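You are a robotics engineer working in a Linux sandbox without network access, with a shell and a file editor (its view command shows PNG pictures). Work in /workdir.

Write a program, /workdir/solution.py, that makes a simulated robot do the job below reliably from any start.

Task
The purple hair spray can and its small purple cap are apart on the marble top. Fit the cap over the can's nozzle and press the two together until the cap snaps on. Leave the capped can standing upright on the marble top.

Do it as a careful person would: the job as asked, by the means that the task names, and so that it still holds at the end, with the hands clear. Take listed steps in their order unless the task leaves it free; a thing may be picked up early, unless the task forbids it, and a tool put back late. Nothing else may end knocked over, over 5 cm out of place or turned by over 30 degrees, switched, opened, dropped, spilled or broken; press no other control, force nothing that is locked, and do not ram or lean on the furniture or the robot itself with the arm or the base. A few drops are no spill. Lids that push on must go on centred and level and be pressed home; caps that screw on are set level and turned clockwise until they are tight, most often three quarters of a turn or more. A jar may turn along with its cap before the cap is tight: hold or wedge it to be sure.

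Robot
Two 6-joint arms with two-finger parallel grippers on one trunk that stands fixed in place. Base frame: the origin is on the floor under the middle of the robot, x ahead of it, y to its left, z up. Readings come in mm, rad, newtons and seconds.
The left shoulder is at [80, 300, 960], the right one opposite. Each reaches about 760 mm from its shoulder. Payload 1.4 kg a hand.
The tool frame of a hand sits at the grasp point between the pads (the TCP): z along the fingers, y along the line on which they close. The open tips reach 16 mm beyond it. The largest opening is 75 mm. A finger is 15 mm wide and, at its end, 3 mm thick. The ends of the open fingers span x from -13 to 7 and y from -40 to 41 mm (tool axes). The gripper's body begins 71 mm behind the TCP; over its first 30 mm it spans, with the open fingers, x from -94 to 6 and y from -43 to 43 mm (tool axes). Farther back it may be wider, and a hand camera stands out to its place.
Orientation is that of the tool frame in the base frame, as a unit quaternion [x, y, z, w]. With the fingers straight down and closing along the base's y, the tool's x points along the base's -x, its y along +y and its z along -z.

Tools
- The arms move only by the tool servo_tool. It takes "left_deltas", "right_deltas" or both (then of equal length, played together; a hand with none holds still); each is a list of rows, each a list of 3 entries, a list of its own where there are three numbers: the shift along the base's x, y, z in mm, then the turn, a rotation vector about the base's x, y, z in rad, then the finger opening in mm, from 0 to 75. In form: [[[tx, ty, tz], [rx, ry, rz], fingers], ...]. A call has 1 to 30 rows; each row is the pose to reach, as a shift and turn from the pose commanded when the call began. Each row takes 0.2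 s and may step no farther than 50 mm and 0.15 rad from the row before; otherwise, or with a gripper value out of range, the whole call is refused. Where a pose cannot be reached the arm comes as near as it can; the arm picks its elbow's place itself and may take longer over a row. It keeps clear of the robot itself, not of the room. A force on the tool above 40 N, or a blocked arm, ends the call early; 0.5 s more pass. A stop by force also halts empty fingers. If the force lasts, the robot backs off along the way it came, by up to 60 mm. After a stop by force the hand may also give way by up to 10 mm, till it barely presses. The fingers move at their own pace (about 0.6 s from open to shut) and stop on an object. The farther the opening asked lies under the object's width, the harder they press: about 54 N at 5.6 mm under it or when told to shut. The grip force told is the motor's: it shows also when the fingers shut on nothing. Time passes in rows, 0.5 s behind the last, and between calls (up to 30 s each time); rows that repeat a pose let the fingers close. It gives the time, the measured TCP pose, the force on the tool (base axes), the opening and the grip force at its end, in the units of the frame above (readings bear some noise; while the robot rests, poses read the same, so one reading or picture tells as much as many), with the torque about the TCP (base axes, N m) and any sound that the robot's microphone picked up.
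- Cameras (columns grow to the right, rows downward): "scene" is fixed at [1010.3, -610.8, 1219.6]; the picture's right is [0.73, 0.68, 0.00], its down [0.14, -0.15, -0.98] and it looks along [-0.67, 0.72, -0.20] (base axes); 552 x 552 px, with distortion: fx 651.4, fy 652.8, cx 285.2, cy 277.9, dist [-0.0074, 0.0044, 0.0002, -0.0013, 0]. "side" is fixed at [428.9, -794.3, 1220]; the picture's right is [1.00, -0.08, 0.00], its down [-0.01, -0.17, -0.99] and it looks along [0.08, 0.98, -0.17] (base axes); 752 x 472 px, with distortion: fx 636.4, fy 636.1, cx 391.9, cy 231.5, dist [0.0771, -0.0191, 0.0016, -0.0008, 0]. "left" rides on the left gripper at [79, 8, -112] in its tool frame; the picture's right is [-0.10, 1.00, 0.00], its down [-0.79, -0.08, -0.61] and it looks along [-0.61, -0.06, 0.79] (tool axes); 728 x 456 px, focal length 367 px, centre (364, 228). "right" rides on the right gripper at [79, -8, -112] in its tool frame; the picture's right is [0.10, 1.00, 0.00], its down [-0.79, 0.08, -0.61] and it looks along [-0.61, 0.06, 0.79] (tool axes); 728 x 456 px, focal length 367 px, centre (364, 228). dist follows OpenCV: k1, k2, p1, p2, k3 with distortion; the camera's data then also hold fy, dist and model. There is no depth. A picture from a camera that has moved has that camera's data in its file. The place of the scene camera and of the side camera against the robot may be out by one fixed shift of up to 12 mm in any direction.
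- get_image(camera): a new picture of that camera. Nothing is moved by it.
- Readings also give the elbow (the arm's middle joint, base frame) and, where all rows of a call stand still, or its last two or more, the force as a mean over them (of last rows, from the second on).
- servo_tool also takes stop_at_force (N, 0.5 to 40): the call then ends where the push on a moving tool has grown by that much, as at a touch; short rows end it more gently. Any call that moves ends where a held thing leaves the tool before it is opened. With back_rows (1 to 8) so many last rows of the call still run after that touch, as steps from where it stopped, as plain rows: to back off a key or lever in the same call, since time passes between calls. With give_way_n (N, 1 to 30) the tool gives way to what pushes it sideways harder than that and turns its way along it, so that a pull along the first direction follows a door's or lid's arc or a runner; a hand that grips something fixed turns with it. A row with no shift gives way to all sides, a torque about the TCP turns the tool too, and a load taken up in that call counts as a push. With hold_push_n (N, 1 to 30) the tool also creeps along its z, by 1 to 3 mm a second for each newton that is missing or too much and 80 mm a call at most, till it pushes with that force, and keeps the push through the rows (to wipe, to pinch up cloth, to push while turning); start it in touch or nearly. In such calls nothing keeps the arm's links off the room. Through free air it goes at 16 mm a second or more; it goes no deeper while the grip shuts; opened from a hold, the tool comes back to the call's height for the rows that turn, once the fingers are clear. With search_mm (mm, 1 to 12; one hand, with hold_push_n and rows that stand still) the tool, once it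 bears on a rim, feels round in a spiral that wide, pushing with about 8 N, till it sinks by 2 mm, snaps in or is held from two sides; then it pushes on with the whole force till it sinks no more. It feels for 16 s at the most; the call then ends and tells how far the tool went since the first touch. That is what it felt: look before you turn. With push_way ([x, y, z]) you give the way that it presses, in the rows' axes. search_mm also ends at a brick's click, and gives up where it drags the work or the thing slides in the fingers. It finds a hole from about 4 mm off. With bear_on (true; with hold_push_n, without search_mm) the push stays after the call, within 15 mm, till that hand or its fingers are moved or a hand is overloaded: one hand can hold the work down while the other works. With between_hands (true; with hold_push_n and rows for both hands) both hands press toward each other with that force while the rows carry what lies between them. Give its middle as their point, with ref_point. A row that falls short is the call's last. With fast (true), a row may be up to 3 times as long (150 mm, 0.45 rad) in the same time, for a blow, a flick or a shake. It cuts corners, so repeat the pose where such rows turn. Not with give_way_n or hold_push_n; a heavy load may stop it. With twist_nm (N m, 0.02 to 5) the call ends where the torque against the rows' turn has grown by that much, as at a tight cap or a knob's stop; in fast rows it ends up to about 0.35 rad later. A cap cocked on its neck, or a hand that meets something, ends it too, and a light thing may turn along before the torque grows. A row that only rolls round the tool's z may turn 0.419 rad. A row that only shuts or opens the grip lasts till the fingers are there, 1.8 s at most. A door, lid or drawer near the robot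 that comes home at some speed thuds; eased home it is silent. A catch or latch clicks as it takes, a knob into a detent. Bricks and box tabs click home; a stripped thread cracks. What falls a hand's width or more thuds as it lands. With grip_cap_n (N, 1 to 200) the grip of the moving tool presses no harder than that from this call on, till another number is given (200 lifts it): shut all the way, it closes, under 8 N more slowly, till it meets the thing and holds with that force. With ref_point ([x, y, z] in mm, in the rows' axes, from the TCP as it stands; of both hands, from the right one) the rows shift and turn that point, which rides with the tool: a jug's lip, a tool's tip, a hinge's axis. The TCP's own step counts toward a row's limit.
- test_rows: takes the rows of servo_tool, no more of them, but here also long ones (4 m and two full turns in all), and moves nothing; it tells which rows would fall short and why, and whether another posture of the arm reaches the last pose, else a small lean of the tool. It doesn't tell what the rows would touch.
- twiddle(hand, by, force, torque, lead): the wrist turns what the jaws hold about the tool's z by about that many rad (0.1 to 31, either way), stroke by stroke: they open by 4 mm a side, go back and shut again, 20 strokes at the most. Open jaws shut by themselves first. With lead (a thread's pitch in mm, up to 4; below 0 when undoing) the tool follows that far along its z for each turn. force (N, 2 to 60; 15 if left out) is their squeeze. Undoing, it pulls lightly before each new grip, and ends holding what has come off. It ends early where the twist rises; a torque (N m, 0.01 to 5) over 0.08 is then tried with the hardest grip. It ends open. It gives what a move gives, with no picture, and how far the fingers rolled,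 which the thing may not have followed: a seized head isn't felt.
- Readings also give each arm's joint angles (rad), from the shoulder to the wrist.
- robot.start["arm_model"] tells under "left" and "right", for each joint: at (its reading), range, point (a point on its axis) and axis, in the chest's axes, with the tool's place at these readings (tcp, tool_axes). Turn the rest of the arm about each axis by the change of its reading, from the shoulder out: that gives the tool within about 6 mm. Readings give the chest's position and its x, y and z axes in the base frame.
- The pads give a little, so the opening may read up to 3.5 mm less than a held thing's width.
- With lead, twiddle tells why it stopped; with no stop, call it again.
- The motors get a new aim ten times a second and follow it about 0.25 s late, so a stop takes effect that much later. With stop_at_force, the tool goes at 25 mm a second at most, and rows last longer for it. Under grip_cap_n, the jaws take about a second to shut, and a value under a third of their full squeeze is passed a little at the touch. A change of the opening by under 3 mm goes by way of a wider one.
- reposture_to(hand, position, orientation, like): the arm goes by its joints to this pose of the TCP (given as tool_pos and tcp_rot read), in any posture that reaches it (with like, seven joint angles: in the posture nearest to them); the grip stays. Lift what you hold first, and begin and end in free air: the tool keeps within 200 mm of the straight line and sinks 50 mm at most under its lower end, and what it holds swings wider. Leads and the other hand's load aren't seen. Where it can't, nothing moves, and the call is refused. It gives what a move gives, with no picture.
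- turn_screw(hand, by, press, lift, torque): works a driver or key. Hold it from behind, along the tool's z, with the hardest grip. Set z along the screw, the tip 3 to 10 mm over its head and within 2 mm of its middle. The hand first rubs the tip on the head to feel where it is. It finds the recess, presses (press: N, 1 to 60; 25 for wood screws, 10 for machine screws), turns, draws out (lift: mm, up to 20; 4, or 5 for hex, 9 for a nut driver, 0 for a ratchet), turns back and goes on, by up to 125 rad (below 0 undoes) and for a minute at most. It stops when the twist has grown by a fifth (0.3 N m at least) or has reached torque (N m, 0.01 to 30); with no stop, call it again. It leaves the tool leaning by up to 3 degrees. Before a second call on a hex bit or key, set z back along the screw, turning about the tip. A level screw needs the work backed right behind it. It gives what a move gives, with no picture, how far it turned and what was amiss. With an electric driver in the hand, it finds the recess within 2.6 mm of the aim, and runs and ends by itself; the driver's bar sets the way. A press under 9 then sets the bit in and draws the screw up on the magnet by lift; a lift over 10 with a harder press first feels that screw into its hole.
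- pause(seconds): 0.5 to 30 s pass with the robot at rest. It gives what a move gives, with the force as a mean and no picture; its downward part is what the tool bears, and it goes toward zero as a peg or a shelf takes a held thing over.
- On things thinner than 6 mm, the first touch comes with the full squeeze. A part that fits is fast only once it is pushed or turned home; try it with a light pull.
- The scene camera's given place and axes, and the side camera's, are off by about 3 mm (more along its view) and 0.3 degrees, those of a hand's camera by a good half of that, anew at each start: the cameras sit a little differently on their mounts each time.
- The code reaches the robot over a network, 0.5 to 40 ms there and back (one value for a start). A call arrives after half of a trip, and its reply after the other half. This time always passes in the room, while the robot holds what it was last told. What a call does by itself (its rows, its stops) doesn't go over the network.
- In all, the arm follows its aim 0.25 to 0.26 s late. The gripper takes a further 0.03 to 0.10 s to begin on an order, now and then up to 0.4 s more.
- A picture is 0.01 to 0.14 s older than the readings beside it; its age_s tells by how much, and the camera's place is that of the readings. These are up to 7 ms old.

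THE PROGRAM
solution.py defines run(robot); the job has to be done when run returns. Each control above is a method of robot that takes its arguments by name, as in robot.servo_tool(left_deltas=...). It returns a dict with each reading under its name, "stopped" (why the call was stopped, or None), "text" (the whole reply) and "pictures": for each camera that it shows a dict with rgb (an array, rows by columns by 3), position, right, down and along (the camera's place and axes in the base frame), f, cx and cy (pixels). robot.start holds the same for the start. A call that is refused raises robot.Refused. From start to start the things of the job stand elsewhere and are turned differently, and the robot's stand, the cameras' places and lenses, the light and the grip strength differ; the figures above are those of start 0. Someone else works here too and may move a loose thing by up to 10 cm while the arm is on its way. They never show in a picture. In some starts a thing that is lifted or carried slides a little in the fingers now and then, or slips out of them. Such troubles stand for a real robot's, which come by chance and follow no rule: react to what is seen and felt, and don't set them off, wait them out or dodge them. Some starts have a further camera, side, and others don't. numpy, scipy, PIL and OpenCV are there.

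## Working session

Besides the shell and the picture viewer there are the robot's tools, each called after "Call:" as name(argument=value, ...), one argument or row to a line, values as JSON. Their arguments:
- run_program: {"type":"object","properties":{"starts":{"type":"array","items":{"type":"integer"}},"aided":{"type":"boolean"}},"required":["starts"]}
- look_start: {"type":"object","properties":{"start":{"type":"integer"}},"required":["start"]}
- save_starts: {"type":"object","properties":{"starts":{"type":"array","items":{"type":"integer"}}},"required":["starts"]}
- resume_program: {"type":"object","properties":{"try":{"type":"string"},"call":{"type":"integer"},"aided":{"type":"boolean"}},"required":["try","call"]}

Start 0 reads:
time: 0.0
left_tool_pos: [397.8, 302.0, 884.5]
left_tcp_rot: [0.002, 1.0, 0.003, 0.003]
left_force: [0.3, 0.5, -0.7]
left_wrist_torque: [0.0, 0.01, 0.05]
left_opening: 74.9
left_grasp_force: 0.1
left_joint angles: [-0.002, 0.464, 0.0, 1.632, 1.04, 1.578, -0.005]
left_elbow: [198.0, 300.0, 1196.0]
right_tool_pos: [397.0, -302.9, 884.5]
right_tcp_rot: [0.0, 1.0, -0.003, -0.001]
right_force: [-0.8, -0.6, -0.5]
right_wrist_torque: [-0.05, 0.02, 0.0]
right_opening: 74.9
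right_grasp_force: 0.1
right_joint angles: [-0.005, 0.468, 0.0, 1.628, 1.045, 1.576, -0.005]
right_elbow: [199.1, -300.9, 1196.0]
chest position: [-0.1, -0.1, 960.1]
chest axes: [[1.0, 0.0, 0.0], [0.0, 1.0, 0.0], [0.0, 0.0, 1.0]]
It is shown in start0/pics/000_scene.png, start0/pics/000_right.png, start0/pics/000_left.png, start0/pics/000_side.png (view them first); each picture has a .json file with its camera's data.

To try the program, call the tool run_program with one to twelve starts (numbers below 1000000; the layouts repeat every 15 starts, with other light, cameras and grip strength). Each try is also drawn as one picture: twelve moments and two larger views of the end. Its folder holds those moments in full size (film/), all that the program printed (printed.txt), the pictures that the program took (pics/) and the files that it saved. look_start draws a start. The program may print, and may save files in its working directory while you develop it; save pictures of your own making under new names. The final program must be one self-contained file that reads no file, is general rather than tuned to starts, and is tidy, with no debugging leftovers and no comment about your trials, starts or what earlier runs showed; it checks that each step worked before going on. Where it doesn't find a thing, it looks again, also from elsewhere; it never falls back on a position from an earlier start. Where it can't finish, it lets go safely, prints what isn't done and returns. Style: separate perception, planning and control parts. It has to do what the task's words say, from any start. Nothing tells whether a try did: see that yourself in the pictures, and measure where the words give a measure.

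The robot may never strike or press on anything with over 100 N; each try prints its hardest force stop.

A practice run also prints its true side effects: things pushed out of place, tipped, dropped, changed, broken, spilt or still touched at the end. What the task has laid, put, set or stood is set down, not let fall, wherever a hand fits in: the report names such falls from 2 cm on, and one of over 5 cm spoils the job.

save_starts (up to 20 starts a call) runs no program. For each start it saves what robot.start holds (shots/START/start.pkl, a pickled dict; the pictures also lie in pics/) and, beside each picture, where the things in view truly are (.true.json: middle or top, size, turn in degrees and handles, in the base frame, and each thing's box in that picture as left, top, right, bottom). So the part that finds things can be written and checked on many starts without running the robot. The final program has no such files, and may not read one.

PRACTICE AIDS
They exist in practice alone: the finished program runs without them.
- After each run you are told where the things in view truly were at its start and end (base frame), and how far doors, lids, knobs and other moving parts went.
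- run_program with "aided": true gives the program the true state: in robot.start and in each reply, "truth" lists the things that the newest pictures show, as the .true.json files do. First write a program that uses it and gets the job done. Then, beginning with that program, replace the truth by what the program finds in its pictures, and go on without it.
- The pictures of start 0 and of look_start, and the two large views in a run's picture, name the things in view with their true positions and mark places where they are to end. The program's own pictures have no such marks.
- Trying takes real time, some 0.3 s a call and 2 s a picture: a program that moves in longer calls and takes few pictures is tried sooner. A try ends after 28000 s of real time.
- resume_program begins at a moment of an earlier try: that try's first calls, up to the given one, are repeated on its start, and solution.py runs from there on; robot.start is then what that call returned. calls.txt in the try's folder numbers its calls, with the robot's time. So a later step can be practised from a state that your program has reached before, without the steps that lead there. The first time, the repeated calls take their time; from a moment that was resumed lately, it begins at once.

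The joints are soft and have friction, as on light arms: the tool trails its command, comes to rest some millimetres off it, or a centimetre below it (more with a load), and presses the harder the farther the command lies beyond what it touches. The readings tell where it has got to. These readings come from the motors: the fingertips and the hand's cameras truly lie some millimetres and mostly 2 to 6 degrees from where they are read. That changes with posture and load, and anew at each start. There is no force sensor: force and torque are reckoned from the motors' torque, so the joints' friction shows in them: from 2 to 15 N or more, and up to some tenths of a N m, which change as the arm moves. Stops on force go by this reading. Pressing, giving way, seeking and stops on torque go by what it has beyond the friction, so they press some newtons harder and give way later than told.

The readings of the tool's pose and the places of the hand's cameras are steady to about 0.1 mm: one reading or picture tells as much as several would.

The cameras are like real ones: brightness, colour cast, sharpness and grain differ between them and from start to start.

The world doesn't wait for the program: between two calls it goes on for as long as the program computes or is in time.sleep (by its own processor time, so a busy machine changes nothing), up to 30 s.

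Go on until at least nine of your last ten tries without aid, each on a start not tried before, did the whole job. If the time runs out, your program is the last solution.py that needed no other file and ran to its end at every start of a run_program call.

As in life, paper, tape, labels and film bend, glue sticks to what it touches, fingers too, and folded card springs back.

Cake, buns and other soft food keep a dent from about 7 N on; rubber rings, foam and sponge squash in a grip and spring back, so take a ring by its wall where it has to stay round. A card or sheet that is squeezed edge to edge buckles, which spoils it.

```bash
cd /workdir && ls -laR . | head -60 && cat start0/pics/*.json; nproc; free -g; python3 -c "import numpy, scipy, cv2, sys; print(sys.version, numpy.__version__, scipy.__version__, cv2.__version__)"
```

```text
.:
total 16
drwxr-xr-x  4 agent agent 4096 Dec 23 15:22 .
drwxr-xr-x 22 root  root  4096 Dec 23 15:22 ..
drwxr-xr-x  2 agent agent 4096 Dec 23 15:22 pics
drwxr-xr-x  3 agent agent 4096 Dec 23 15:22 start0

./pics:
total 8
drwxr-xr-x 2 agent agent 4096 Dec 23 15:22 .
drwxr-xr-x 4 agent agent 4096 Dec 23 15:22 ..

./start0:
total 12
drwxr-xr-x 3 agent agent 4096 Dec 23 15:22 .
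drwxr-xr-x 4 agent agent 4096 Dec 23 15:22 ..
drwxr-xr-x 2 agent agent 4096 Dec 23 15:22 pics

./start0/pics:
total 1652
drwxr-xr-x 2 agent agent   4096 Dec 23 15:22 .
drwxr-xr-x 3 agent agent   4096 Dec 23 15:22 ..
-rw-r--r-- 1 agent agent    194 Jan  1  1970 000_left.json
-rw-r--r-- 1 agent agent 409273 Jan  1  1970 000_left.png
-rw-r--r-- 1 agent agent    194 Jan  1  1970 000_right.json
-rw-r--r-- 1 agent agent 353638 Jan  1  1970 000_right.png
-rw-r--r-- 1 agent agent    276 Jan  1  1970 000_scene.json
-rw-r--r-- 1 agent agent 438499 Jan  1  1970 000_scene.png
-rw-r--r-- 1 agent agent    276 Jan  1  1970 000_side.json
-rw-r--r-- 1 agent agent 457900 Jan  1  1970 000_side.png
{"position": [318.4, 309.2, 995.9], "right": [0.099, 0.9951, 0.0085], "down": [0.784, -0.0833, 0.6151], "along": [0.6128, -0.0543, -0.7884], "f": 367.1, "cx": 364.0, "cy": 228.0, "age_s": 0.046}{"position": [317.5, -310.2, 996.6], "right": [-0.1001, 0.995, -0.0051], "down": [0.788, 0.0824, 0.6101], "along": [0.6074, 0.057, -0.7923], "f": 367.1, "cx": 364.0, "cy": 228.0, "age_s": 0.024}{"position": [1010.3, -610.8, 1219.6], "right": [0.7305, 0.6829, 0.0], "down": [0.1382, -0.1478, -0.9793], "along": [-0.6688, 0.7154, -0.2023], "f": 651.4, "cx": 285.2, "cy": 277.9, "fy": 652.8, "dist": [-0.0074, 0.0044, 0.0002, -0.0013, 0], "model": "radial", "age_s": 0.104}{"position": [428.9, -794.3, 1220.0], "right": [0.9966, -0.0821, 0.0], "down": [-0.0139, -0.1686, -0.9856], "along": [0.0809, 0.9823, -0.1692], "f": 636.4, "cx": 391.9, "cy": 231.5, "fy": 636.1, "dist": [0.0771, -0.0191, 0.0016, -0.0008, 0], "model": "radial", "age_s": 0.062}2
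               total        used        free      shared  buff/cache   available
Mem:               3           0           3           0           0           3
Swap:              0           0           0
3.13.15 (main, Aug  5 2026, 12:25:43) [GCC 15.3.0] 2.3.5 1.16.1 4.12.0
```

View /workdir/start0/pics/000_scene.png

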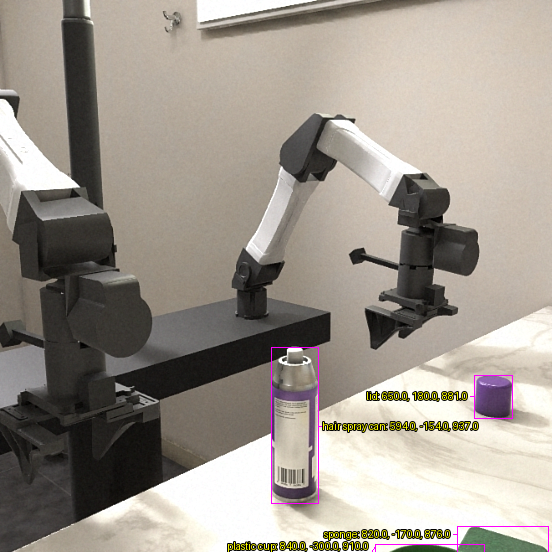

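View /workdir/start0/pics/000_side.png

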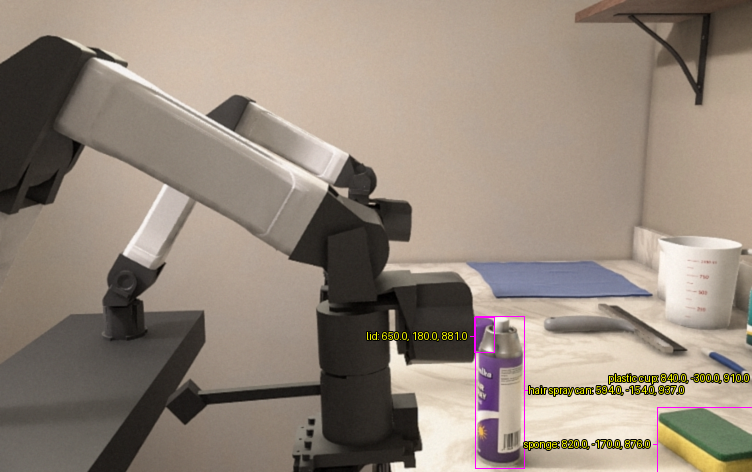

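View /workdir/start0/pics/000_left.png

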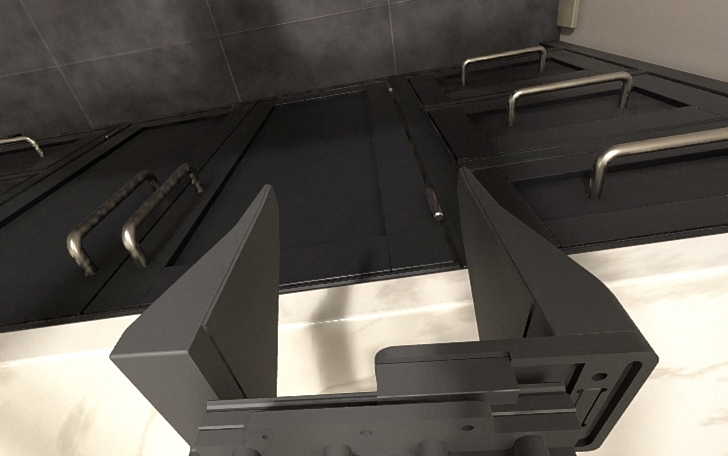

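View /workdir/start0/pics/000_right.png

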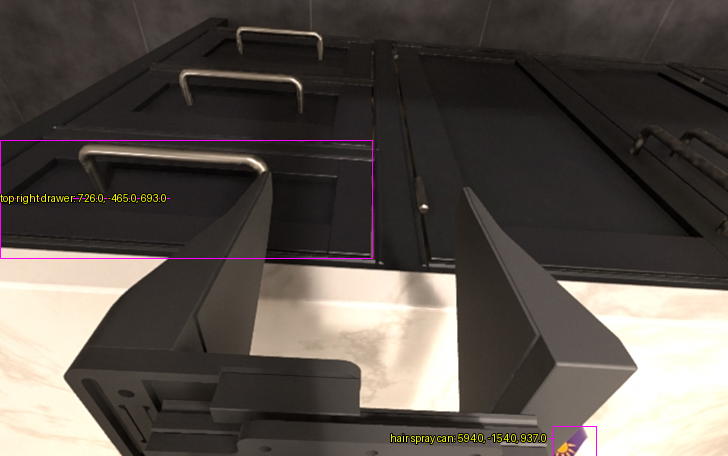

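Call:
save_starts(
  starts=[0,1,2,3,4,5,6,7,8,9,10,11,12,13,14,15,16,17,18,19],
)

```text
shots/0: start.pkl, pics/000_scene.true.json, pics/000_right.true.json, pics/000_left.true.json, pics/000_side.true.json
shots/1: start.pkl, pics/000_scene.true.json, pics/000_right.true.json, pics/000_left.true.json, pics/000_side.true.json
shots/2: start.pkl, pics/000_scene.true.json, pics/000_right.true.json, pics/000_left.true.json
shots/3: start.pkl, pics/000_scene.true.json, pics/000_right.true.json, pics/000_left.true.json, pics/000_side.true.json
shots/4: start.pkl, pics/000_scene.true.json, pics/000_right.true.json, pics/000_left.true.json, pics/000_side.true.json
shots/5: start.pkl, pics/000_scene.true.json, pics/000_right.true.json, pics/000_left.true.json
shots/6: start.pkl, pics/000_scene.true.json, pics/000_right.true.json, pics/000_left.true.json, pics/000_side.true.json
shots/7: start.pkl, pics/000_scene.true.json, pics/000_right.true.json, pics/000_left.true.json, pics/000_side.true.json
shots/8: start.pkl, pics/000_scene.true.json, pics/000_right.true.json, pics/000_left.true.json, pics/000_side.true.json
shots/9: start.pkl, pics/000_scene.true.json, pics/000_right.true.json, pics/000_left.true.json, pics/000_side.true.json
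shots/10: start.pkl, pics/000_scene.true.json, pics/000_right.true.json, pics/000_left.true.json, pics/000_side.true.json
shots/11: start.pkl, pics/000_scene.true.json, pics/000_right.true.json, pics/000_left.true.json, pics/000_side.true.json
shots/12: start.pkl, pics/000_scene.true.json, pics/000_right.true.json, pics/000_left.true.json, pics/000_side.true.json
shots/13: start.pkl, pics/000_scene.true.json, pics/000_right.true.json, pics/000_left.true.json, pics/000_side.true.json
shots/14: start.pkl, pics/000_scene.true.json, pics/000_right.true.json, pics/000_left.true.json, pics/000_side.true.json
shots/15: start.pkl, pics/000_scene.true.json, pics/000_right.true.json, pics/000_left.true.json, pics/000_side.true.json
shots/16: start.pkl, pics/000_scene.true.json, pics/000_right.true.json, pics/000_left.true.json, pics/000_side.true.json
shots/17: start.pkl, pics/000_scene.true.json, pics/000_right.true.json, pics/000_left.true.json, pics/000_side.true.json
shots/18: start.pkl, pics/000_scene.true.json, pics/000_right.true.json, pics/000_left.true.json, pics/000_side.true.json
shots/19: start.pkl, pics/000_scene.true.json, pics/000_right.true.json, pics/000_left.true.json, pics/000_side.true.json
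```

```bash
cd /workdir && ls shots/0 shots/0/pics && cat shots/0/pics/000_scene.true.json && echo && cat shots/0/pics/000_side.true.json && echo && cat shots/0/pics/000_right.true.json; python3 -c "
import pickle
s=pickle.load(open('shots/0/start.pkl','rb'))
for k,v in s.items():
    if k=='pictures':
        for c,p in v.items(): print(c,{a:(b.shape if a=='rgb' else b) for a,b in p.items()})
    else: print(k,':',v)
"
```

```text
shots/0:
pics
start.pkl

shots/0/pics:
000_left.json
000_left.png
000_left.true.json
000_right.json
000_right.png
000_right.true.json
000_scene.json
000_scene.png
000_scene.true.json
000_side.json
000_side.png
000_side.true.json
{"time_s": 0.0, "things": [{"name": "hair spray can", "centre": [594.0, -154.0, 937.0], "size": [48.0, 48.0, 154.0], "yaw": -88.0, "tilt": 0, "foot_top_z": [860.0, 1014.0], "box": [271, 347, 318, 503]}, {"name": "lid", "centre": [650.0, 180.0, 881.0], "size": [48.0, 48.0, 43.0], "yaw": -90.0, "tilt": 0, "foot_top_z": [860.0, 903.0], "box": [474, 375, 512, 418]}, {"name": "top right drawer", "centre": [726.0, -465.0, 693.0], "handles": [[476.0, -465.0, 715.0]], "moves": "slides", "axis": [-1.0, 0.0, 0.0], "now": 0.0, "shut_open": [0.0, 420.0]}, {"name": "plastic cup", "centre": [840.0, -300.0, 910.0], "size": [74.0, 72.0, 100.0], "yaw": -90.0, "tilt": 0, "foot_top_z": [860.0, 960.0], "box": [375, 544, 484, 566]}, {"name": "sponge", "centre": [820.0, -170.0, 876.0], "corners": [[859.0, -208.0, 863.0], [840.0, -120.0, 863.0], [781.0, -132.0, 863.0], [800.0, -220.0, 889.0]], "top_z": 892.0, "box": [457, 526, 548, 566]}]}
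{"time_s": 0.0, "things": [{"name": "hair spray can", "centre": [594.0, -154.0, 937.0], "size": [48.0, 48.0, 154.0], "yaw": -88.0, "tilt": 0, "foot_top_z": [860.0, 1014.0], "box": [475, 316, 524, 468]}, {"name": "lid", "centre": [650.0, 180.0, 881.0], "size": [48.0, 48.0, 43.0], "yaw": -90.0, "tilt": 0, "foot_top_z": [860.0, 903.0], "box": [474, 317, 494, 352]}, {"name": "top right drawer", "centre": [726.0, -465.0, 693.0], "handles": [[476.0, -465.0, 715.0]], "moves": "slides", "axis": [-1.0, 0.0, 0.0], "now": 0.0, "shut_open": [0.0, 420.0]}, {"name": "plastic cup", "centre": [840.0, -300.0, 910.0], "size": [74.0, 72.0, 100.0], "yaw": -90.0, "tilt": 0, "foot_top_z": [860.0, 960.0], "box": [779, 409, 789, 481]}, {"name": "sponge", "centre": [820.0, -170.0, 876.0], "corners": [[859.0, -208.0, 863.0], [840.0, -120.0, 863.0], [781.0, -132.0, 863.0], [800.0, -220.0, 889.0]], "top_z": 892.0, "box": [657, 407, 773, 481]}]}
{"time_s": 0.0, "things": [{"name": "hair spray can", "centre": [594.0, -154.0, 937.0], "size": [48.0, 48.0, 154.0], "yaw": -88.0, "tilt": 0, "foot_top_z": [860.0, 1014.0], "box": [553, 426, 596, 456]}, {"name": "lid", "centre": [650.0, 180.0, 881.0], "size": [48.0, 48.0, 43.0], "yaw": -90.0, "tilt": 0, "foot_top_z": [860.0, 903.0]}, {"name": "top right drawer", "centre": [726.0, -465.0, 693.0], "handles": [[476.0, -465.0, 715.0]], "moves": "slides", "axis": [-1.0, 0.0, 0.0], "now": 0.0, "shut_open": [0.0, 420.0], "box": [0, 140, 372, 258]}, {"name": "plastic cup", "centre": [840.0, -300.0, 910.0], "size": [74.0, 72.0, 100.0], "yaw": -90.0, "tilt": 0, "foot_top_z": [860.0, 960.0]}, {"name": "sponge", "centre": [820.0, -170.0, 876.0], "corners": [[859.0, -208.0, 863.0], [840.0, -120.0, 863.0], [781.0, -132.0, 863.0], [800.0, -220.0, 889.0]], "top_z": 892.0}]}stopped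 : None
text : time: 0.0
left_tool_pos: [397.8, 302.0, 884.5]
left_tcp_rot: [0.002, 1.0, 0.003, 0.003]
left_force: [0.3, 0.5, -0.7]
left_wrist_torque: [0.0, 0.01, 0.05]
left_opening: 74.9
left_grasp_force: 0.1
left_joint angles: [-0.002, 0.464, 0.0, 1.632, 1.04, 1.578, -0.005]
left_elbow: [198.0, 300.0, 1196.0]
right_tool_pos: [397.0, -302.9, 884.5]
right_tcp_rot: [0.0, 1.0, -0.003, -0.001]
right_force: [-0.8, -0.6, -0.5]
right_wrist_torque: [-0.05, 0.02, 0.0]
right_opening: 74.9
right_grasp_force: 0.1
right_joint angles: [-0.005, 0.468, 0.0, 1.628, 1.045, 1.576, -0.005]
right_elbow: [199.1, -300.9, 1196.0]
chest position: [-0.1, -0.1, 960.1]
chest axes: [[1.0, 0.0, 0.0], [0.0, 1.0, 0.0], [0.0, 0.0, 1.0]]
time : 0.0
left_tool_pos : [397.8, 302.0, 884.5]
left_tcp_rot : [0.002, 1.0, 0.003, 0.003]
left_force : [0.3, 0.5, -0.7]
left_wrist_torque : [0.0, 0.01, 0.05]
left_opening : 74.9
left_grasp_force : 0.1
left_joint angles : [-0.002, 0.464, 0.0, 1.632, 1.04, 1.578, -0.005]
left_elbow : [198.0, 300.0, 1196.0]
right_tool_pos : [397.0, -302.9, 884.5]
right_tcp_rot : [0.0, 1.0, -0.003, -0.001]
right_force : [-0.8, -0.6, -0.5]
right_wrist_torque : [-0.05, 0.02, 0.0]
right_opening : 74.9
right_grasp_force : 0.1
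right_joint angles : [-0.005, 0.468, 0.0, 1.628, 1.045, 1.576, -0.005]
right_elbow : [199.1, -300.9, 1196.0]
chest position : [-0.1, -0.1, 960.1]
chest axes : [[1.0, 0.0, 0.0], [0.0, 1.0, 0.0], [0.0, 0.0, 1.0]]
scene {'position': array([1010.3, -610.8, 1219.6]), 'right': array([0.7305, 0.6829, 0.    ]), 'down': array([ 0.1382, -0.1478, -0.9793]), 'along': array([-0.6688,  0.7154, -0.2023]), 'f': 651.4, 'cx': 285.2, 'cy': 277.9, 'fy': 652.8, 'dist': array([-0.0074,  0.0044,  0.0002, -0.0013,  0.    ]), 'model': 'radial', 'age_s': 0.104, 'rgb': (552, 552, 3)}
right {'position': array([ 317.5, -310.2,  996.6]), 'right': array([-0.1001,  0.995 , -0.0051]), 'down': array([0.788 , 0.0824, 0.6101]), 'along': array([ 0.6074,  0.057 , -0.7923]), 'f': 367.1, 'cx': 364.0, 'cy': 228.0, 'age_s': 0.024, 'rgb': (456, 728, 3)}
left {'position': array([318.4, 309.2, 995.9]), 'right': array([0.099 , 0.9951, 0.0085]), 'down': array([ 0.784 , -0.0833,  0.6151]), 'along': array([ 0.6128, -0.0543, -0.7884]), 'f': 367.1, 'cx': 364.0, 'cy': 228.0, 'age_s': 0.046, 'rgb': (456, 728, 3)}
side {'position': array([ 428.9, -794.3, 1220. ]), 'right': array([ 0.9966, -0.0821,  0.    ]), 'down': array([-0.0139, -0.1686, -0.9856]), 'along': array([ 0.0809,  0.9823, -0.1692]), 'f': 636.4, 'cx': 391.9, 'cy': 231.5, 'fy': 636.1, 'dist': array([ 0.0771, -0.0191,  0.0016, -0.0008,  0.    ]), 'model': 'radial', 'age_s': 0.062, 'rgb': (472, 752, 3)}
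arm_model : {'left': {'at': [-0.00175, 0.46426, 0.0, 1.63153, 1.04004, 1.5783, -0.00541], 'range': [[-2.58309, 3.01942], [-1.53589, 2.05949], [0.0, 0.0], [0.03491, 3.05433], [-1.53589, 1.53589], [0.03491, 3.10669], [-2.05949, 2.05949]], 'point': [[60.0, 300.0, -40.9], [80.0, 300.0, 0.0], [80.0, 300.0, 0.0], [198.2, 300.2, 236.1], [440.3, 300.7, 165.2], [480.2, 300.8, 91.4], [440.9, 300.9, 55.9]], 'axis': [[0.0, 0.0, -1.0], [-0.0018, 1.0, 0.0], [0.0, 0.0, 0.0], [-0.0018, 1.0, 0.0], [-0.0018, 1.0, 0.0], [1.0, 0.0018, 0.0058], [-0.0058, -0.0075, 1.0]], 'slides': [False, False, False, False, False, False, False], 'tcp': [397.7, 302.1, -75.3], 'tool_axes': [[-1.0, 0.0036, -0.0058], [0.0035, 1.0, 0.0075], [0.0058, 0.0075, -1.0]]}, 'right': {'at': [-0.00541, 0.46775, 0.0, 1.62857, 1.04632, 1.57673, -0.00611], 'range': [[-2.58309, 3.01942], [-1.53589, 2.05949], [0.0, 0.0], [0.03491, 3.05433], [-1.53589, 1.53589], [0.03491, 3.10669], [-2.05949, 2.05949]], 'point': [[60.0, -300.0, -40.9], [80.0, -300.1, 0.0], [80.0, -300.1, 0.0], [199.0, -300.7, 235.7], [441.1, -302.1, 164.7], [480.5, -302.3, 90.6], [441.0, -302.3, 55.4]], 'axis': [[0.0, 0.0, 1.0], [0.0054, 1.0, 0.0], [0.0, 0.0, 0.0], [0.0054, 1.0, 0.0], [0.0054, 1.0, 0.0], [-1.0, 0.0054, 0.0009], [-0.001, -0.0059, -1.0]], 'slides': [False, False, False, False, False, False, False], 'tcp': [396.8, -303.1, -75.6], 'tool_axes': [[-1.0, -0.0006, 0.001], [-0.0006, 1.0, -0.0059], [-0.001, -0.0059, -1.0]]}}
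```

```bash
cd /workdir && mkdir -p tools view && cat > tools/summ.py <<'E'
import pickle, json, glob, numpy as np, cv2
ims=[];sides=[]
for i in range(20):
    s=pickle.load(open(f'shots/{i}/start.pkl','rb'))
    th={}
    for f in glob.glob(f'shots/{i}/pics/*.true.json'):
        for t in json.load(open(f))['things']: th[t['name']]=t
    print(i, s['left_tool_pos'], s['right_tool_pos'], s['chest position'], 'scene',s['pictures']['scene']['position'], s['pictures']['scene']['rgb'].shape, round(s['pictures']['scene']['f']), 'side' , s['pictures']['side']['position'] if 'side' in s['pictures'] else None)
    for n,t in th.items():
        print('     ',n,t['centre'],t.get('size'),t.get('yaw'),t.get('tilt'),t.get('foot_top_z'))
    im=s['pictures']['scene']['rgb']
    im=cv2.resize(im,(int(400*im.shape[1]/im.shape[0]),400)); c=np.zeros((400,500,3),np.uint8); w=min(500,im.shape[1]); 
    im=cv2.resize(s['pictures']['scene']['rgb'],None,fx=min(500/s['pictures']['scene']['rgb'].shape[1],400/s['pictures']['scene']['rgb'].shape[0]),fy=min(500/s['pictures']['scene']['rgb'].shape[1],400/s['pictures']['scene']['rgb'].shape[0]))
    c[:im.shape[0],:im.shape[1]]=im[:400,:500]
    cv2.putText(c,str(i),(5,25),0,1,(255,255,0),2)
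    ims.append(c)
g=np.vstack([np.hstack(ims[r*4:r*4+4]) for r in range(5)])
cv2.imwrite('view/scenes.png',g[...,::-1])
E
python3 tools/summ.py
```

```text
0 [397.8, 302.0, 884.5] [397.0, -302.9, 884.5] [-0.1, -0.1, 960.1] scene [1010.3 -610.8 1219.6] (552, 552, 3) 651 side [ 428.9 -794.3 1220. ]
      hair spray can [594.0, -154.0, 937.0] [48.0, 48.0, 154.0] -88.0 0 [860.0, 1014.0]
      lid [650.0, 180.0, 881.0] [48.0, 48.0, 43.0] -90.0 0 [860.0, 903.0]
      top right drawer [726.0, -465.0, 693.0] None None None None
      plastic cup [840.0, -300.0, 910.0] [74.0, 72.0, 100.0] -90.0 0 [860.0, 960.0]
      sponge [820.0, -170.0, 876.0] None None None None
1 [399.5, 297.9, 896.8] [399.6, -302.8, 886.1] [0.1, 0.1, 960.0] scene [ -956.3 -1134.9  2096.6] (552, 552, 3) 745 side [ 944.4  537.2 1280.7]
      hair spray can [497.0, -210.0, 937.0] [48.0, 48.0, 154.0] -66.0 0 [860.0, 1014.0]
      lid [550.0, 80.0, 881.0] [48.0, 48.0, 43.0] -90.0 0 [860.0, 903.0]
      sponge [720.0, -270.0, 876.0] None None None None
      top left drawer [626.0, 475.0, 693.0] None None None None
      plastic cup [740.0, -400.0, 910.0] [74.0, 72.0, 100.0] -90.0 0 [860.0, 960.0]
      top right drawer [626.0, -565.0, 693.0] None None None None
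      squeegee [770.0, 150.0, 872.0] [250.0, 180.0, 25.0] -90.0 0 [860.0, 885.0]
      right cupboard door [421.0, -196.0, 462.0] None None None None
2 [399.1, 299.7, 886.5] [399.6, -304.3, 885.4] [0.1, -0.0, 960.0] scene [ -510.4 -1202.2  1355.6] (552, 552, 3) 745 side None
      hair spray can [560.0, -73.0, 937.0] [48.0, 48.0, 154.0] 126.0 0 [860.0, 1014.0]
      lid [500.0, 80.0, 881.0] [48.0, 48.0, 43.0] -90.0 0 [860.0, 903.0]
      sponge [670.0, -270.0, 876.0] None None None None
      plastic cup [690.0, -400.0, 910.0] [74.0, 72.0, 100.0] -90.0 0 [860.0, 960.0]
      top left drawer [576.0, 475.0, 693.0] None None None None
      top right drawer [576.0, -565.0, 693.0] None None None None
      squeegee [720.0, 150.0, 872.0] [250.0, 180.0, 25.0] -90.0 0 [860.0, 885.0]
      microfibre cloth [761.0, 509.0, 863.0] None None None None
      bud vase [830.0, -250.0, 935.0] [69.0, 69.0, 150.0] -90.0 0 [860.0, 1010.0]
      right cupboard door [371.0, -196.0, 462.0] None None None None
3 [397.8, 298.9, 886.8] [397.5, -302.9, 885.5] [0.1, 0.2, 959.9] scene [-847.8 -889.9 1299.3] (552, 552, 3) 745 side [ 851.7 -641.5 1190.8]
      hair spray can [482.0, -209.0, 937.0] [48.0, 48.0, 154.0] 117.0 0 [860.0, 1014.0]
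      lid [550.0, 80.0, 881.0] [48.0, 48.0, 43.0] -90.0 0 [860.0, 903.0]
      sponge [720.0, -270.0, 876.0] None None None None
      top left drawer [626.0, 475.0, 693.0] None None None None
      plastic cup [740.0, -400.0, 910.0] [74.0, 72.0, 100.0] -90.0 0 [860.0, 960.0]
      top right drawer [626.0, -565.0, 693.0] None None None None
      squeegee [770.0, 150.0, 872.0] [250.0, 180.0, 25.0] -90.0 0 [860.0, 885.0]
      right cupboard door [421.0, -196.0, 462.0] None None None None
4 [398.1, 302.9, 887.0] [398.6, -297.4, 885.4] [-0.0, 0.1, 960.2] scene [ 565.  -706.5 1395.6] (552, 552, 3) 745 side [  710.  -1377.1  1698.6]
      hair spray can [539.0, -108.0, 937.0] [48.0, 48.0, 154.0] 150.0 0 [860.0, 1014.0]
      lid [500.0, 80.0, 881.0] [48.0, 48.0, 43.0] -90.0 0 [860.0, 903.0]
      sponge [670.0, -270.0, 876.0] None None None None
      plastic cup [690.0, -400.0, 910.0] [74.0, 72.0, 100.0] -90.0 0 [860.0, 960.0]
      squeegee [720.0, 150.0, 872.0] [250.0, 180.0, 25.0] -90.0 0 [860.0, 885.0]
      microfibre cloth [761.0, 509.0, 863.0] None None None None
      bud vase [830.0, -250.0, 935.0] [69.0, 69.0, 150.0] -90.0 0 [860.0, 1010.0]
      right cupboard door [371.0, -196.0, 462.0] None None None None
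5 [397.2, 300.8, 886.3] [398.0, -297.6, 885.3] [-0.0, -0.0, 960.1] scene [ 714.3 -689.1 1328.1] (552, 552, 3) 745 side None
      hair spray can [561.0, -40.0, 937.0] [48.0, 48.0, 154.0] -172.0 0 [860.0, 1014.0]
      lid [500.0, 80.0, 881.0] [48.0, 48.0, 43.0] -90.0 0 [860.0, 903.0]
      squeegee [720.0, 150.0, 872.0] [250.0, 180.0, 25.0] -90.0 0 [860.0, 885.0]
      microfibre cloth [761.0, 509.0, 863.0] None None None None
      right cupboard door [371.0, -196.0, 462.0] None None None None
6 [399.5, 299.2, 885.1] [397.4, -300.9, 884.8] [0.1, -0.1, 960.0] scene [ 925.7 -645.7 1385.1] (552, 552, 3) 745 side [  757.6 -1433.2  1669.8]
      hair spray can [639.0, -70.0, 937.0] [48.0, 48.0, 154.0] -153.0 0 [860.0, 1014.0]
      lid [650.0, 80.0, 881.0] [48.0, 48.0, 43.0] -90.0 0 [860.0, 903.0]
      top left drawer [726.0, 475.0, 693.0] None None None None
      sponge [820.0, -270.0, 876.0] None None None None
7 [399.1, 300.8, 885.8] [394.6, -297.4, 884.8] [-0.1, -0.2, 959.8] scene [  561.8 -1701.6  2195.2] (552, 552, 3) 745 side [ 646.1 -735.8 1264.9]
      hair spray can [568.0, -32.0, 937.0] [48.0, 48.0, 154.0] -164.0 0 [860.0, 1014.0]
      lid [500.0, 80.0, 881.0] [48.0, 48.0, 43.0] -90.0 0 [860.0, 903.0]
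      sponge [670.0, -270.0, 876.0] None None None None
      plastic cup [690.0, -400.0, 910.0] [74.0, 72.0, 100.0] -90.0 0 [860.0, 960.0]
      squeegee [720.0, 150.0, 872.0] [250.0, 180.0, 25.0] -90.0 0 [860.0, 885.0]
      microfibre cloth [761.0, 509.0, 863.0] None None None None
      right cupboard door [371.0, -196.0, 462.0] None None None None
      bud vase [830.0, -250.0, 935.0] [69.0, 69.0, 150.0] -90.0 0 [860.0, 1010.0]
8 [397.3, 303.1, 886.0] [397.8, -301.2, 885.1] [-0.0, -0.0, 960.1] scene [  -24.5 -1011.9  1423.3] (552, 552, 3) 745 side [ 923.1 -527.6 1317.4]
      hair spray can [459.0, -98.0, 937.0] [48.0, 48.0, 154.0] -175.0 0 [860.0, 1014.0]
      lid [550.0, 30.0, 881.0] [48.0, 48.0, 43.0] -90.0 0 [860.0, 903.0]
      top left drawer [626.0, 425.0, 693.0] None None None None
      sponge [720.0, -320.0, 876.0] None None None None
      right cupboard door [421.0, -246.0, 462.0] None None None None
      top right drawer [626.0, -615.0, 693.0] None None None None
      microfibre cloth [811.0, 459.0, 863.0] None None None None
      squeegee [770.0, 100.0, 872.0] [250.0, 180.0, 25.0] -90.0 0 [860.0, 885.0]
9 [398.3, 299.1, 886.2] [397.2, -302.2, 884.8] [0.1, 0.1, 959.9] scene [ 925.5  538.7 1227.1] (552, 552, 3) 712 side [ 907.2 -568.1 1203.3]
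      hair spray can [473.0, -131.0, 937.0] [48.0, 48.0, 154.0] 84.0 0 [860.0, 1014.0]
      lid [500.0, 80.0, 881.0] [48.0, 48.0, 43.0] -90.0 0 [860.0, 903.0]
      squeegee [720.0, 150.0, 872.0] [250.0, 180.0, 25.0] -90.0 0 [860.0, 885.0]
      microfibre cloth [761.0, 509.0, 863.0] None None None None
      right cupboard door [371.0, -196.0, 462.0] None None None None
10 [393.3, 298.4, 891.5] [398.2, -300.4, 885.3] [-0.1, 0.1, 960.1] scene [ 877.  -625.6 1264. ] (552, 552, 3) 745 side [  773.5 -1459.5  1442.5]
      hair spray can [533.0, -154.0, 937.0] [48.0, 48.0, 154.0] -13.0 0 [860.0, 1014.0]
      lid [550.0, 30.0, 881.0] [48.0, 48.0, 43.0] -90.0 0 [860.0, 903.0]
      sponge [720.0, -320.0, 876.0] None None None None
      top left drawer [626.0, 425.0, 693.0] None None None None
      plastic cup [740.0, -450.0, 910.0] [74.0, 72.0, 100.0] -90.0 0 [860.0, 960.0]
      right cupboard door [421.0, -246.0, 462.0] None None None None
      top right drawer [626.0, -615.0, 693.0] None None None None
      squeegee [770.0, 100.0, 872.0] [250.0, 180.0, 25.0] -90.0 0 [860.0, 885.0]
      microfibre cloth [811.0, 459.0, 863.0] None None None None
11 [396.9, 302.8, 886.0] [397.3, -299.8, 885.1] [-0.1, 0.1, 960.1] scene [ 889.9 -650.6 1251.2] (552, 552, 3) 745 side [  727.  -1391.5  1699.4]
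      hair spray can [583.0, -231.0, 937.0] [48.0, 48.0, 154.0] 138.0 0 [860.0, 1014.0]
      lid [550.0, 80.0, 881.0] [48.0, 48.0, 43.0] -90.0 0 [860.0, 903.0]
      sponge [720.0, -270.0, 876.0] None None None None
      top left drawer [626.0, 475.0, 693.0] None None None None
      plastic cup [740.0, -400.0, 910.0] [74.0, 72.0, 100.0] -90.0 0 [860.0, 960.0]
      top right drawer [626.0, -565.0, 693.0] None None None None
      squeegee [770.0, 150.0, 872.0] [250.0, 180.0, 25.0] -90.0 0 [860.0, 885.0]
      right cupboard door [421.0, -196.0, 462.0] None None None None
12 [397.7, 302.7, 885.6] [398.0, -303.3, 885.1] [0.2, 0.1, 960.2] scene [-189.4 -936.6 1407.8] (552, 552, 3) 745 side [ 846.2 -637.6 1190.6]
      hair spray can [489.0, -159.0, 937.0] [48.0, 48.0, 154.0] -64.0 0 [860.0, 1014.0]
      lid [500.0, 80.0, 881.0] [48.0, 48.0, 43.0] -90.0 0 [860.0, 903.0]
      sponge [670.0, -270.0, 876.0] None None None None
      top left drawer [576.0, 475.0, 693.0] None None None None
      top right drawer [576.0, -565.0, 693.0] None None None None
      squeegee [720.0, 150.0, 872.0] [250.0, 180.0, 25.0] -90.0 0 [860.0, 885.0]
      microfibre cloth [761.0, 509.0, 863.0] None None None None
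      bud vase [830.0, -250.0, 935.0] [69.0, 69.0, 150.0] -90.0 0 [860.0, 1010.0]
      right cupboard door [371.0, -196.0, 462.0] None None None None
13 [397.8, 300.8, 886.0] [398.1, -297.2, 885.3] [-0.1, 0.0, 959.9] scene [ 359.6 -677.5 1481.4] (552, 552, 3) 745 side [  251.3 -1315.5  1860.5]
      hair spray can [616.0, -3.0, 937.0] [48.0, 48.0, 154.0] -48.0 0 [860.0, 1014.0]
      lid [550.0, 130.0, 881.0] [48.0, 48.0, 43.0] -90.0 0 [860.0, 903.0]
      sponge [720.0, -220.0, 876.0] None None None None
      plastic cup [740.0, -350.0, 910.0] [74.0, 72.0, 100.0] -90.0 0 [860.0, 960.0]
      top right drawer [626.0, -515.0, 693.0] None None None None
      top left drawer [626.0, 525.0, 693.0] None None None None
      squeegee [770.0, 200.0, 872.0] [250.0, 180.0, 25.0] -90.0 0 [860.0, 885.0]
      left cupboard door [421.0, 156.0, 462.0] None None None None
14 [398.7, 298.4, 886.2] [398.8, -303.0, 885.0] [0.2, 0.1, 959.9] scene [ -358.3 -1238.   1602.8] (552, 552, 3) 745 side [ 839.7 -608.2 1346.6]
      hair spray can [523.0, -70.0, 937.0] [48.0, 48.0, 154.0] 148.0 0 [860.0, 1014.0]
      sponge [670.0, -320.0, 876.0] None None None None
      lid [500.0, 30.0, 881.0] [48.0, 48.0, 43.0] -90.0 0 [860.0, 903.0]
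      top left drawer [576.0, 425.0, 693.0] None None None None
      plastic cup [690.0, -450.0, 910.0] [74.0, 72.0, 100.0] -90.0 0 [860.0, 960.0]
      microfibre cloth [761.0, 459.0, 863.0] None None None None
      squeegee [720.0, 100.0, 872.0] [250.0, 180.0, 25.0] -90.0 0 [860.0, 885.0]
      top right drawer [576.0, -615.0, 693.0] None None None None
      right cupboard door [371.0, -246.0, 462.0] None None None None
      bud vase [830.0, -300.0, 935.0] [69.0, 69.0, 150.0] -90.0 0 [860.0, 1010.0]
15 [397.6, 299.8, 886.2] [397.4, -299.7, 885.4] [-0.0, 0.0, 960.0] scene [ 833.2  662.9 1392.9] (552, 552, 3) 745 side [  832.6 -1023.7  1496.3]
      hair spray can [594.0, -154.0, 937.0] [48.0, 48.0, 154.0] -88.0 0 [860.0, 1014.0]
      lid [650.0, 180.0, 881.0] [48.0, 48.0, 43.0] -90.0 0 [860.0, 903.0]
      top right drawer [726.0, -465.0, 693.0] None None None None
      sponge [820.0, -170.0, 876.0] None None None None
      plastic cup [840.0, -300.0, 910.0] [74.0, 72.0, 100.0] -90.0 0 [860.0, 960.0]
16 [400.7, 299.3, 895.1] [399.4, -300.2, 885.9] [-0.1, 0.0, 960.2] scene [ 788.   535.6 1511.5] (552, 552, 3) 745 side [-923.  -752.7 1308.7]
      hair spray can [497.0, -210.0, 937.0] [48.0, 48.0, 154.0] -66.0 0 [860.0, 1014.0]
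      lid [550.0, 80.0, 881.0] [48.0, 48.0, 43.0] -90.0 0 [860.0, 903.0]
      sponge [720.0, -270.0, 876.0] None None None None
      top left drawer [626.0, 475.0, 693.0] None None None None
      plastic cup [740.0, -400.0, 910.0] [74.0, 72.0, 100.0] -90.0 0 [860.0, 960.0]
      top right drawer [626.0, -565.0, 693.0] None None None None
      squeegee [770.0, 150.0, 872.0] [250.0, 180.0, 25.0] -90.0 0 [860.0, 885.0]
      right cupboard door [421.0, -196.0, 462.0] None None None None
17 [399.4, 302.9, 887.5] [400.0, -300.5, 885.6] [-0.0, -0.0, 960.2] scene [  714.9 -1328.8  1803.4] (552, 552, 3) 745 side [ 707.3 -691.5 1338.9]
      hair spray can [560.0, -73.0, 937.0] [48.0, 48.0, 154.0] 126.0 0 [860.0, 1014.0]
      lid [500.0, 80.0, 881.0] [48.0, 48.0, 43.0] -90.0 0 [860.0, 903.0]
      sponge [670.0, -270.0, 876.0] None None None None
      plastic cup [690.0, -400.0, 910.0] [74.0, 72.0, 100.0] -90.0 0 [860.0, 960.0]
      squeegee [720.0, 150.0, 872.0] [250.0, 180.0, 25.0] -90.0 0 [860.0, 885.0]
      microfibre cloth [761.0, 509.0, 863.0] None None None None
      bud vase [830.0, -250.0, 935.0] [69.0, 69.0, 150.0] -90.0 0 [860.0, 1010.0]
      right cupboard door [371.0, -196.0, 462.0] None None None None
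18 [398.0, 301.3, 886.9] [397.8, -302.9, 885.8] [-0.1, 0.1, 959.8] scene [-485.6 -646.6 1419.6] (552, 552, 3) 745 side [ 843.7 -612.8 1314.2]
      hair spray can [482.0, -209.0, 937.0] [48.0, 48.0, 154.0] 117.0 0 [860.0, 1014.0]
      lid [550.0, 80.0, 881.0] [48.0, 48.0, 43.0] -90.0 0 [860.0, 903.0]
      sponge [720.0, -270.0, 876.0] None None None None
      top left drawer [626.0, 475.0, 693.0] None None None None
      plastic cup [740.0, -400.0, 910.0] [74.0, 72.0, 100.0] -90.0 0 [860.0, 960.0]
      top right drawer [626.0, -565.0, 693.0] None None None None
      squeegee [770.0, 150.0, 872.0] [250.0, 180.0, 25.0] -90.0 0 [860.0, 885.0]
      right cupboard door [421.0, -196.0, 462.0] None None None None
19 [397.8, 301.6, 886.0] [398.6, -302.4, 885.5] [-0.0, 0.1, 960.0] scene [ 742.1 -662.6 1367.5] (552, 552, 3) 745 side [  545.8 -1898.2  1827.1]
      hair spray can [539.0, -108.0, 937.0] [48.0, 48.0, 154.0] 150.0 0 [860.0, 1014.0]
      lid [500.0, 80.0, 881.0] [48.0, 48.0, 43.0] -90.0 0 [860.0, 903.0]
      sponge [670.0, -270.0, 876.0] None None None None
      plastic cup [690.0, -400.0, 910.0] [74.0, 72.0, 100.0] -90.0 0 [860.0, 960.0]
      squeegee [720.0, 150.0, 872.0] [250.0, 180.0, 25.0] -90.0 0 [860.0, 885.0]
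      microfibre cloth [761.0, 509.0, 863.0] None None None None
      bud vase [830.0, -250.0, 935.0] [69.0, 69.0, 150.0] -90.0 0 [860.0, 1010.0]
      right cupboard door [371.0, -196.0, 462.0] None None None None
```

View /workdir/view/scenes.png

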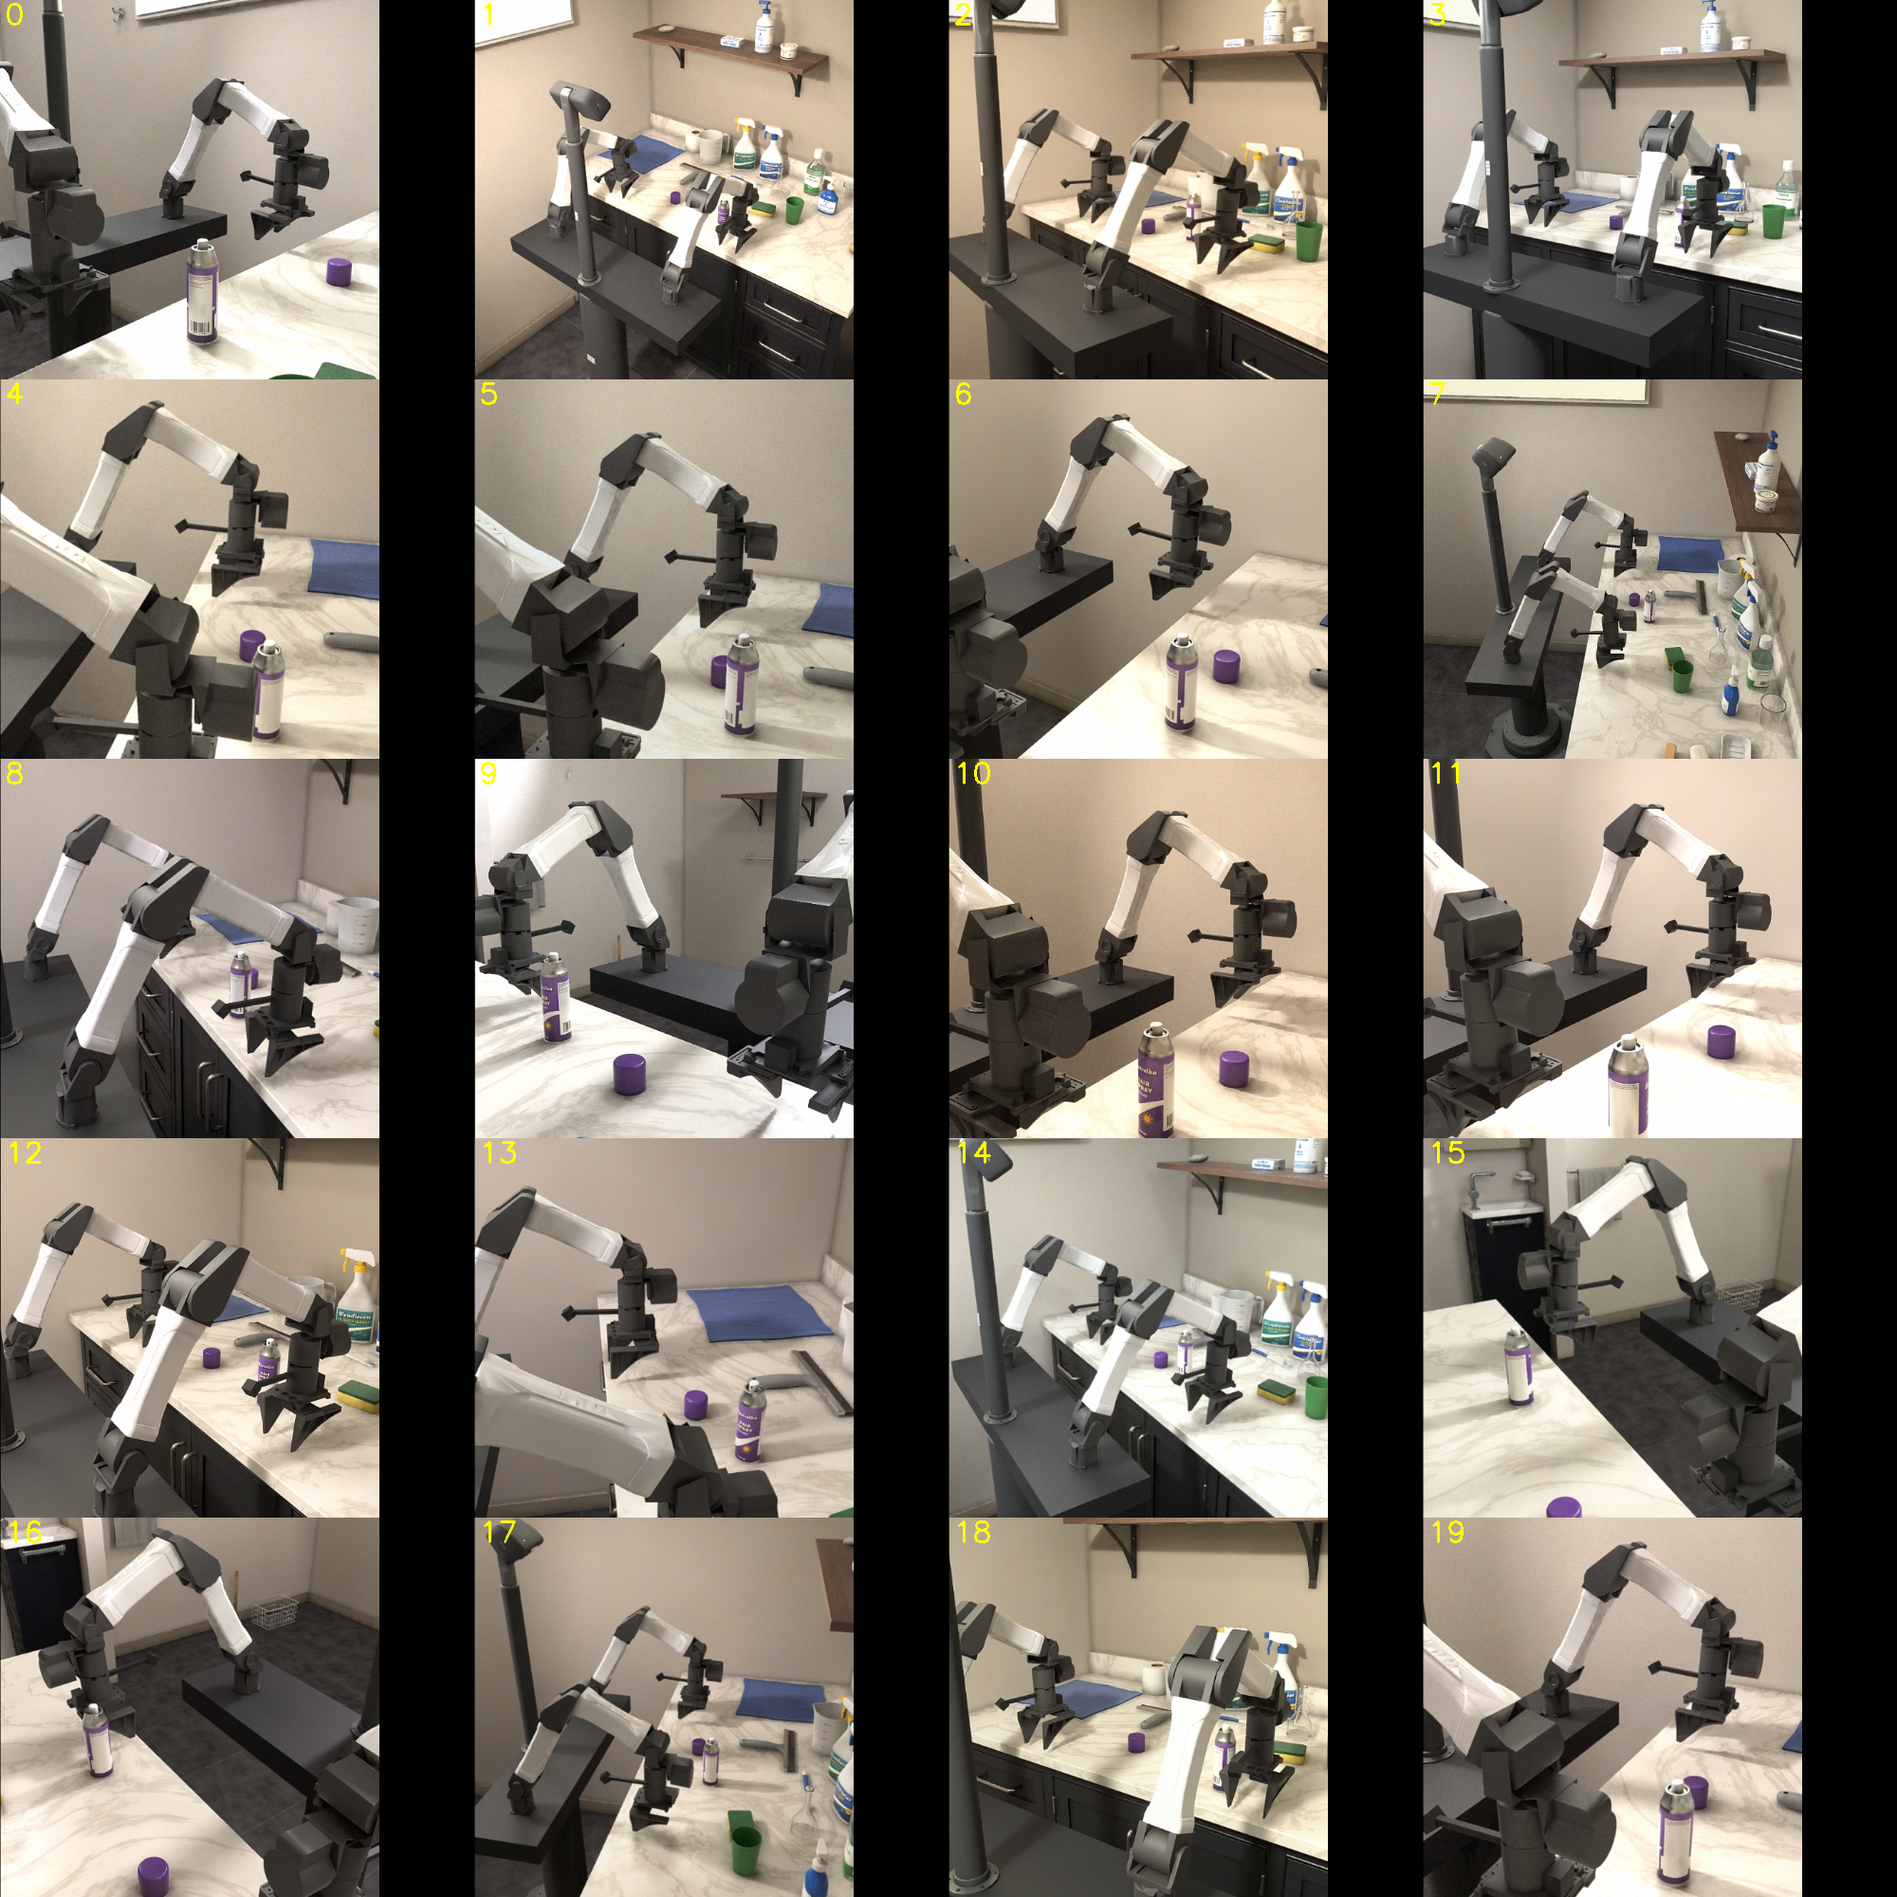

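```bash
cd /workdir && cat > tools/crop.py <<'E'
import pickle, json, glob, numpy as np, cv2
tiles=[]
for i,cam in [(0,'scene'),(11,'scene'),(10,'scene'),(9,'scene'),(19,'scene'),(6,'scene')]:
    s=pickle.load(open(f'shots/{i}/start.pkl','rb'))
    th={t['name']:t for t in json.load(open(f'shots/{i}/pics/000_{cam}.true.json'))['things']}
    im=s['pictures'][cam]['rgb']
    col=[]
    for n in ['hair spray can','lid']:
        b=th[n]['box']; cx=(b[0]+b[2])//2; y=b[1]-8
        c=im[y:y+80,cx-40:cx+40]
        col.append(cv2.resize(c,(320,320),interpolation=cv2.INTER_CUBIC))
    tiles.append(np.vstack(col))
cv2.imwrite('view/crops.png',np.hstack(tiles)[...,::-1])
E
python3 tools/crop.py
```

```text
(no output)
```

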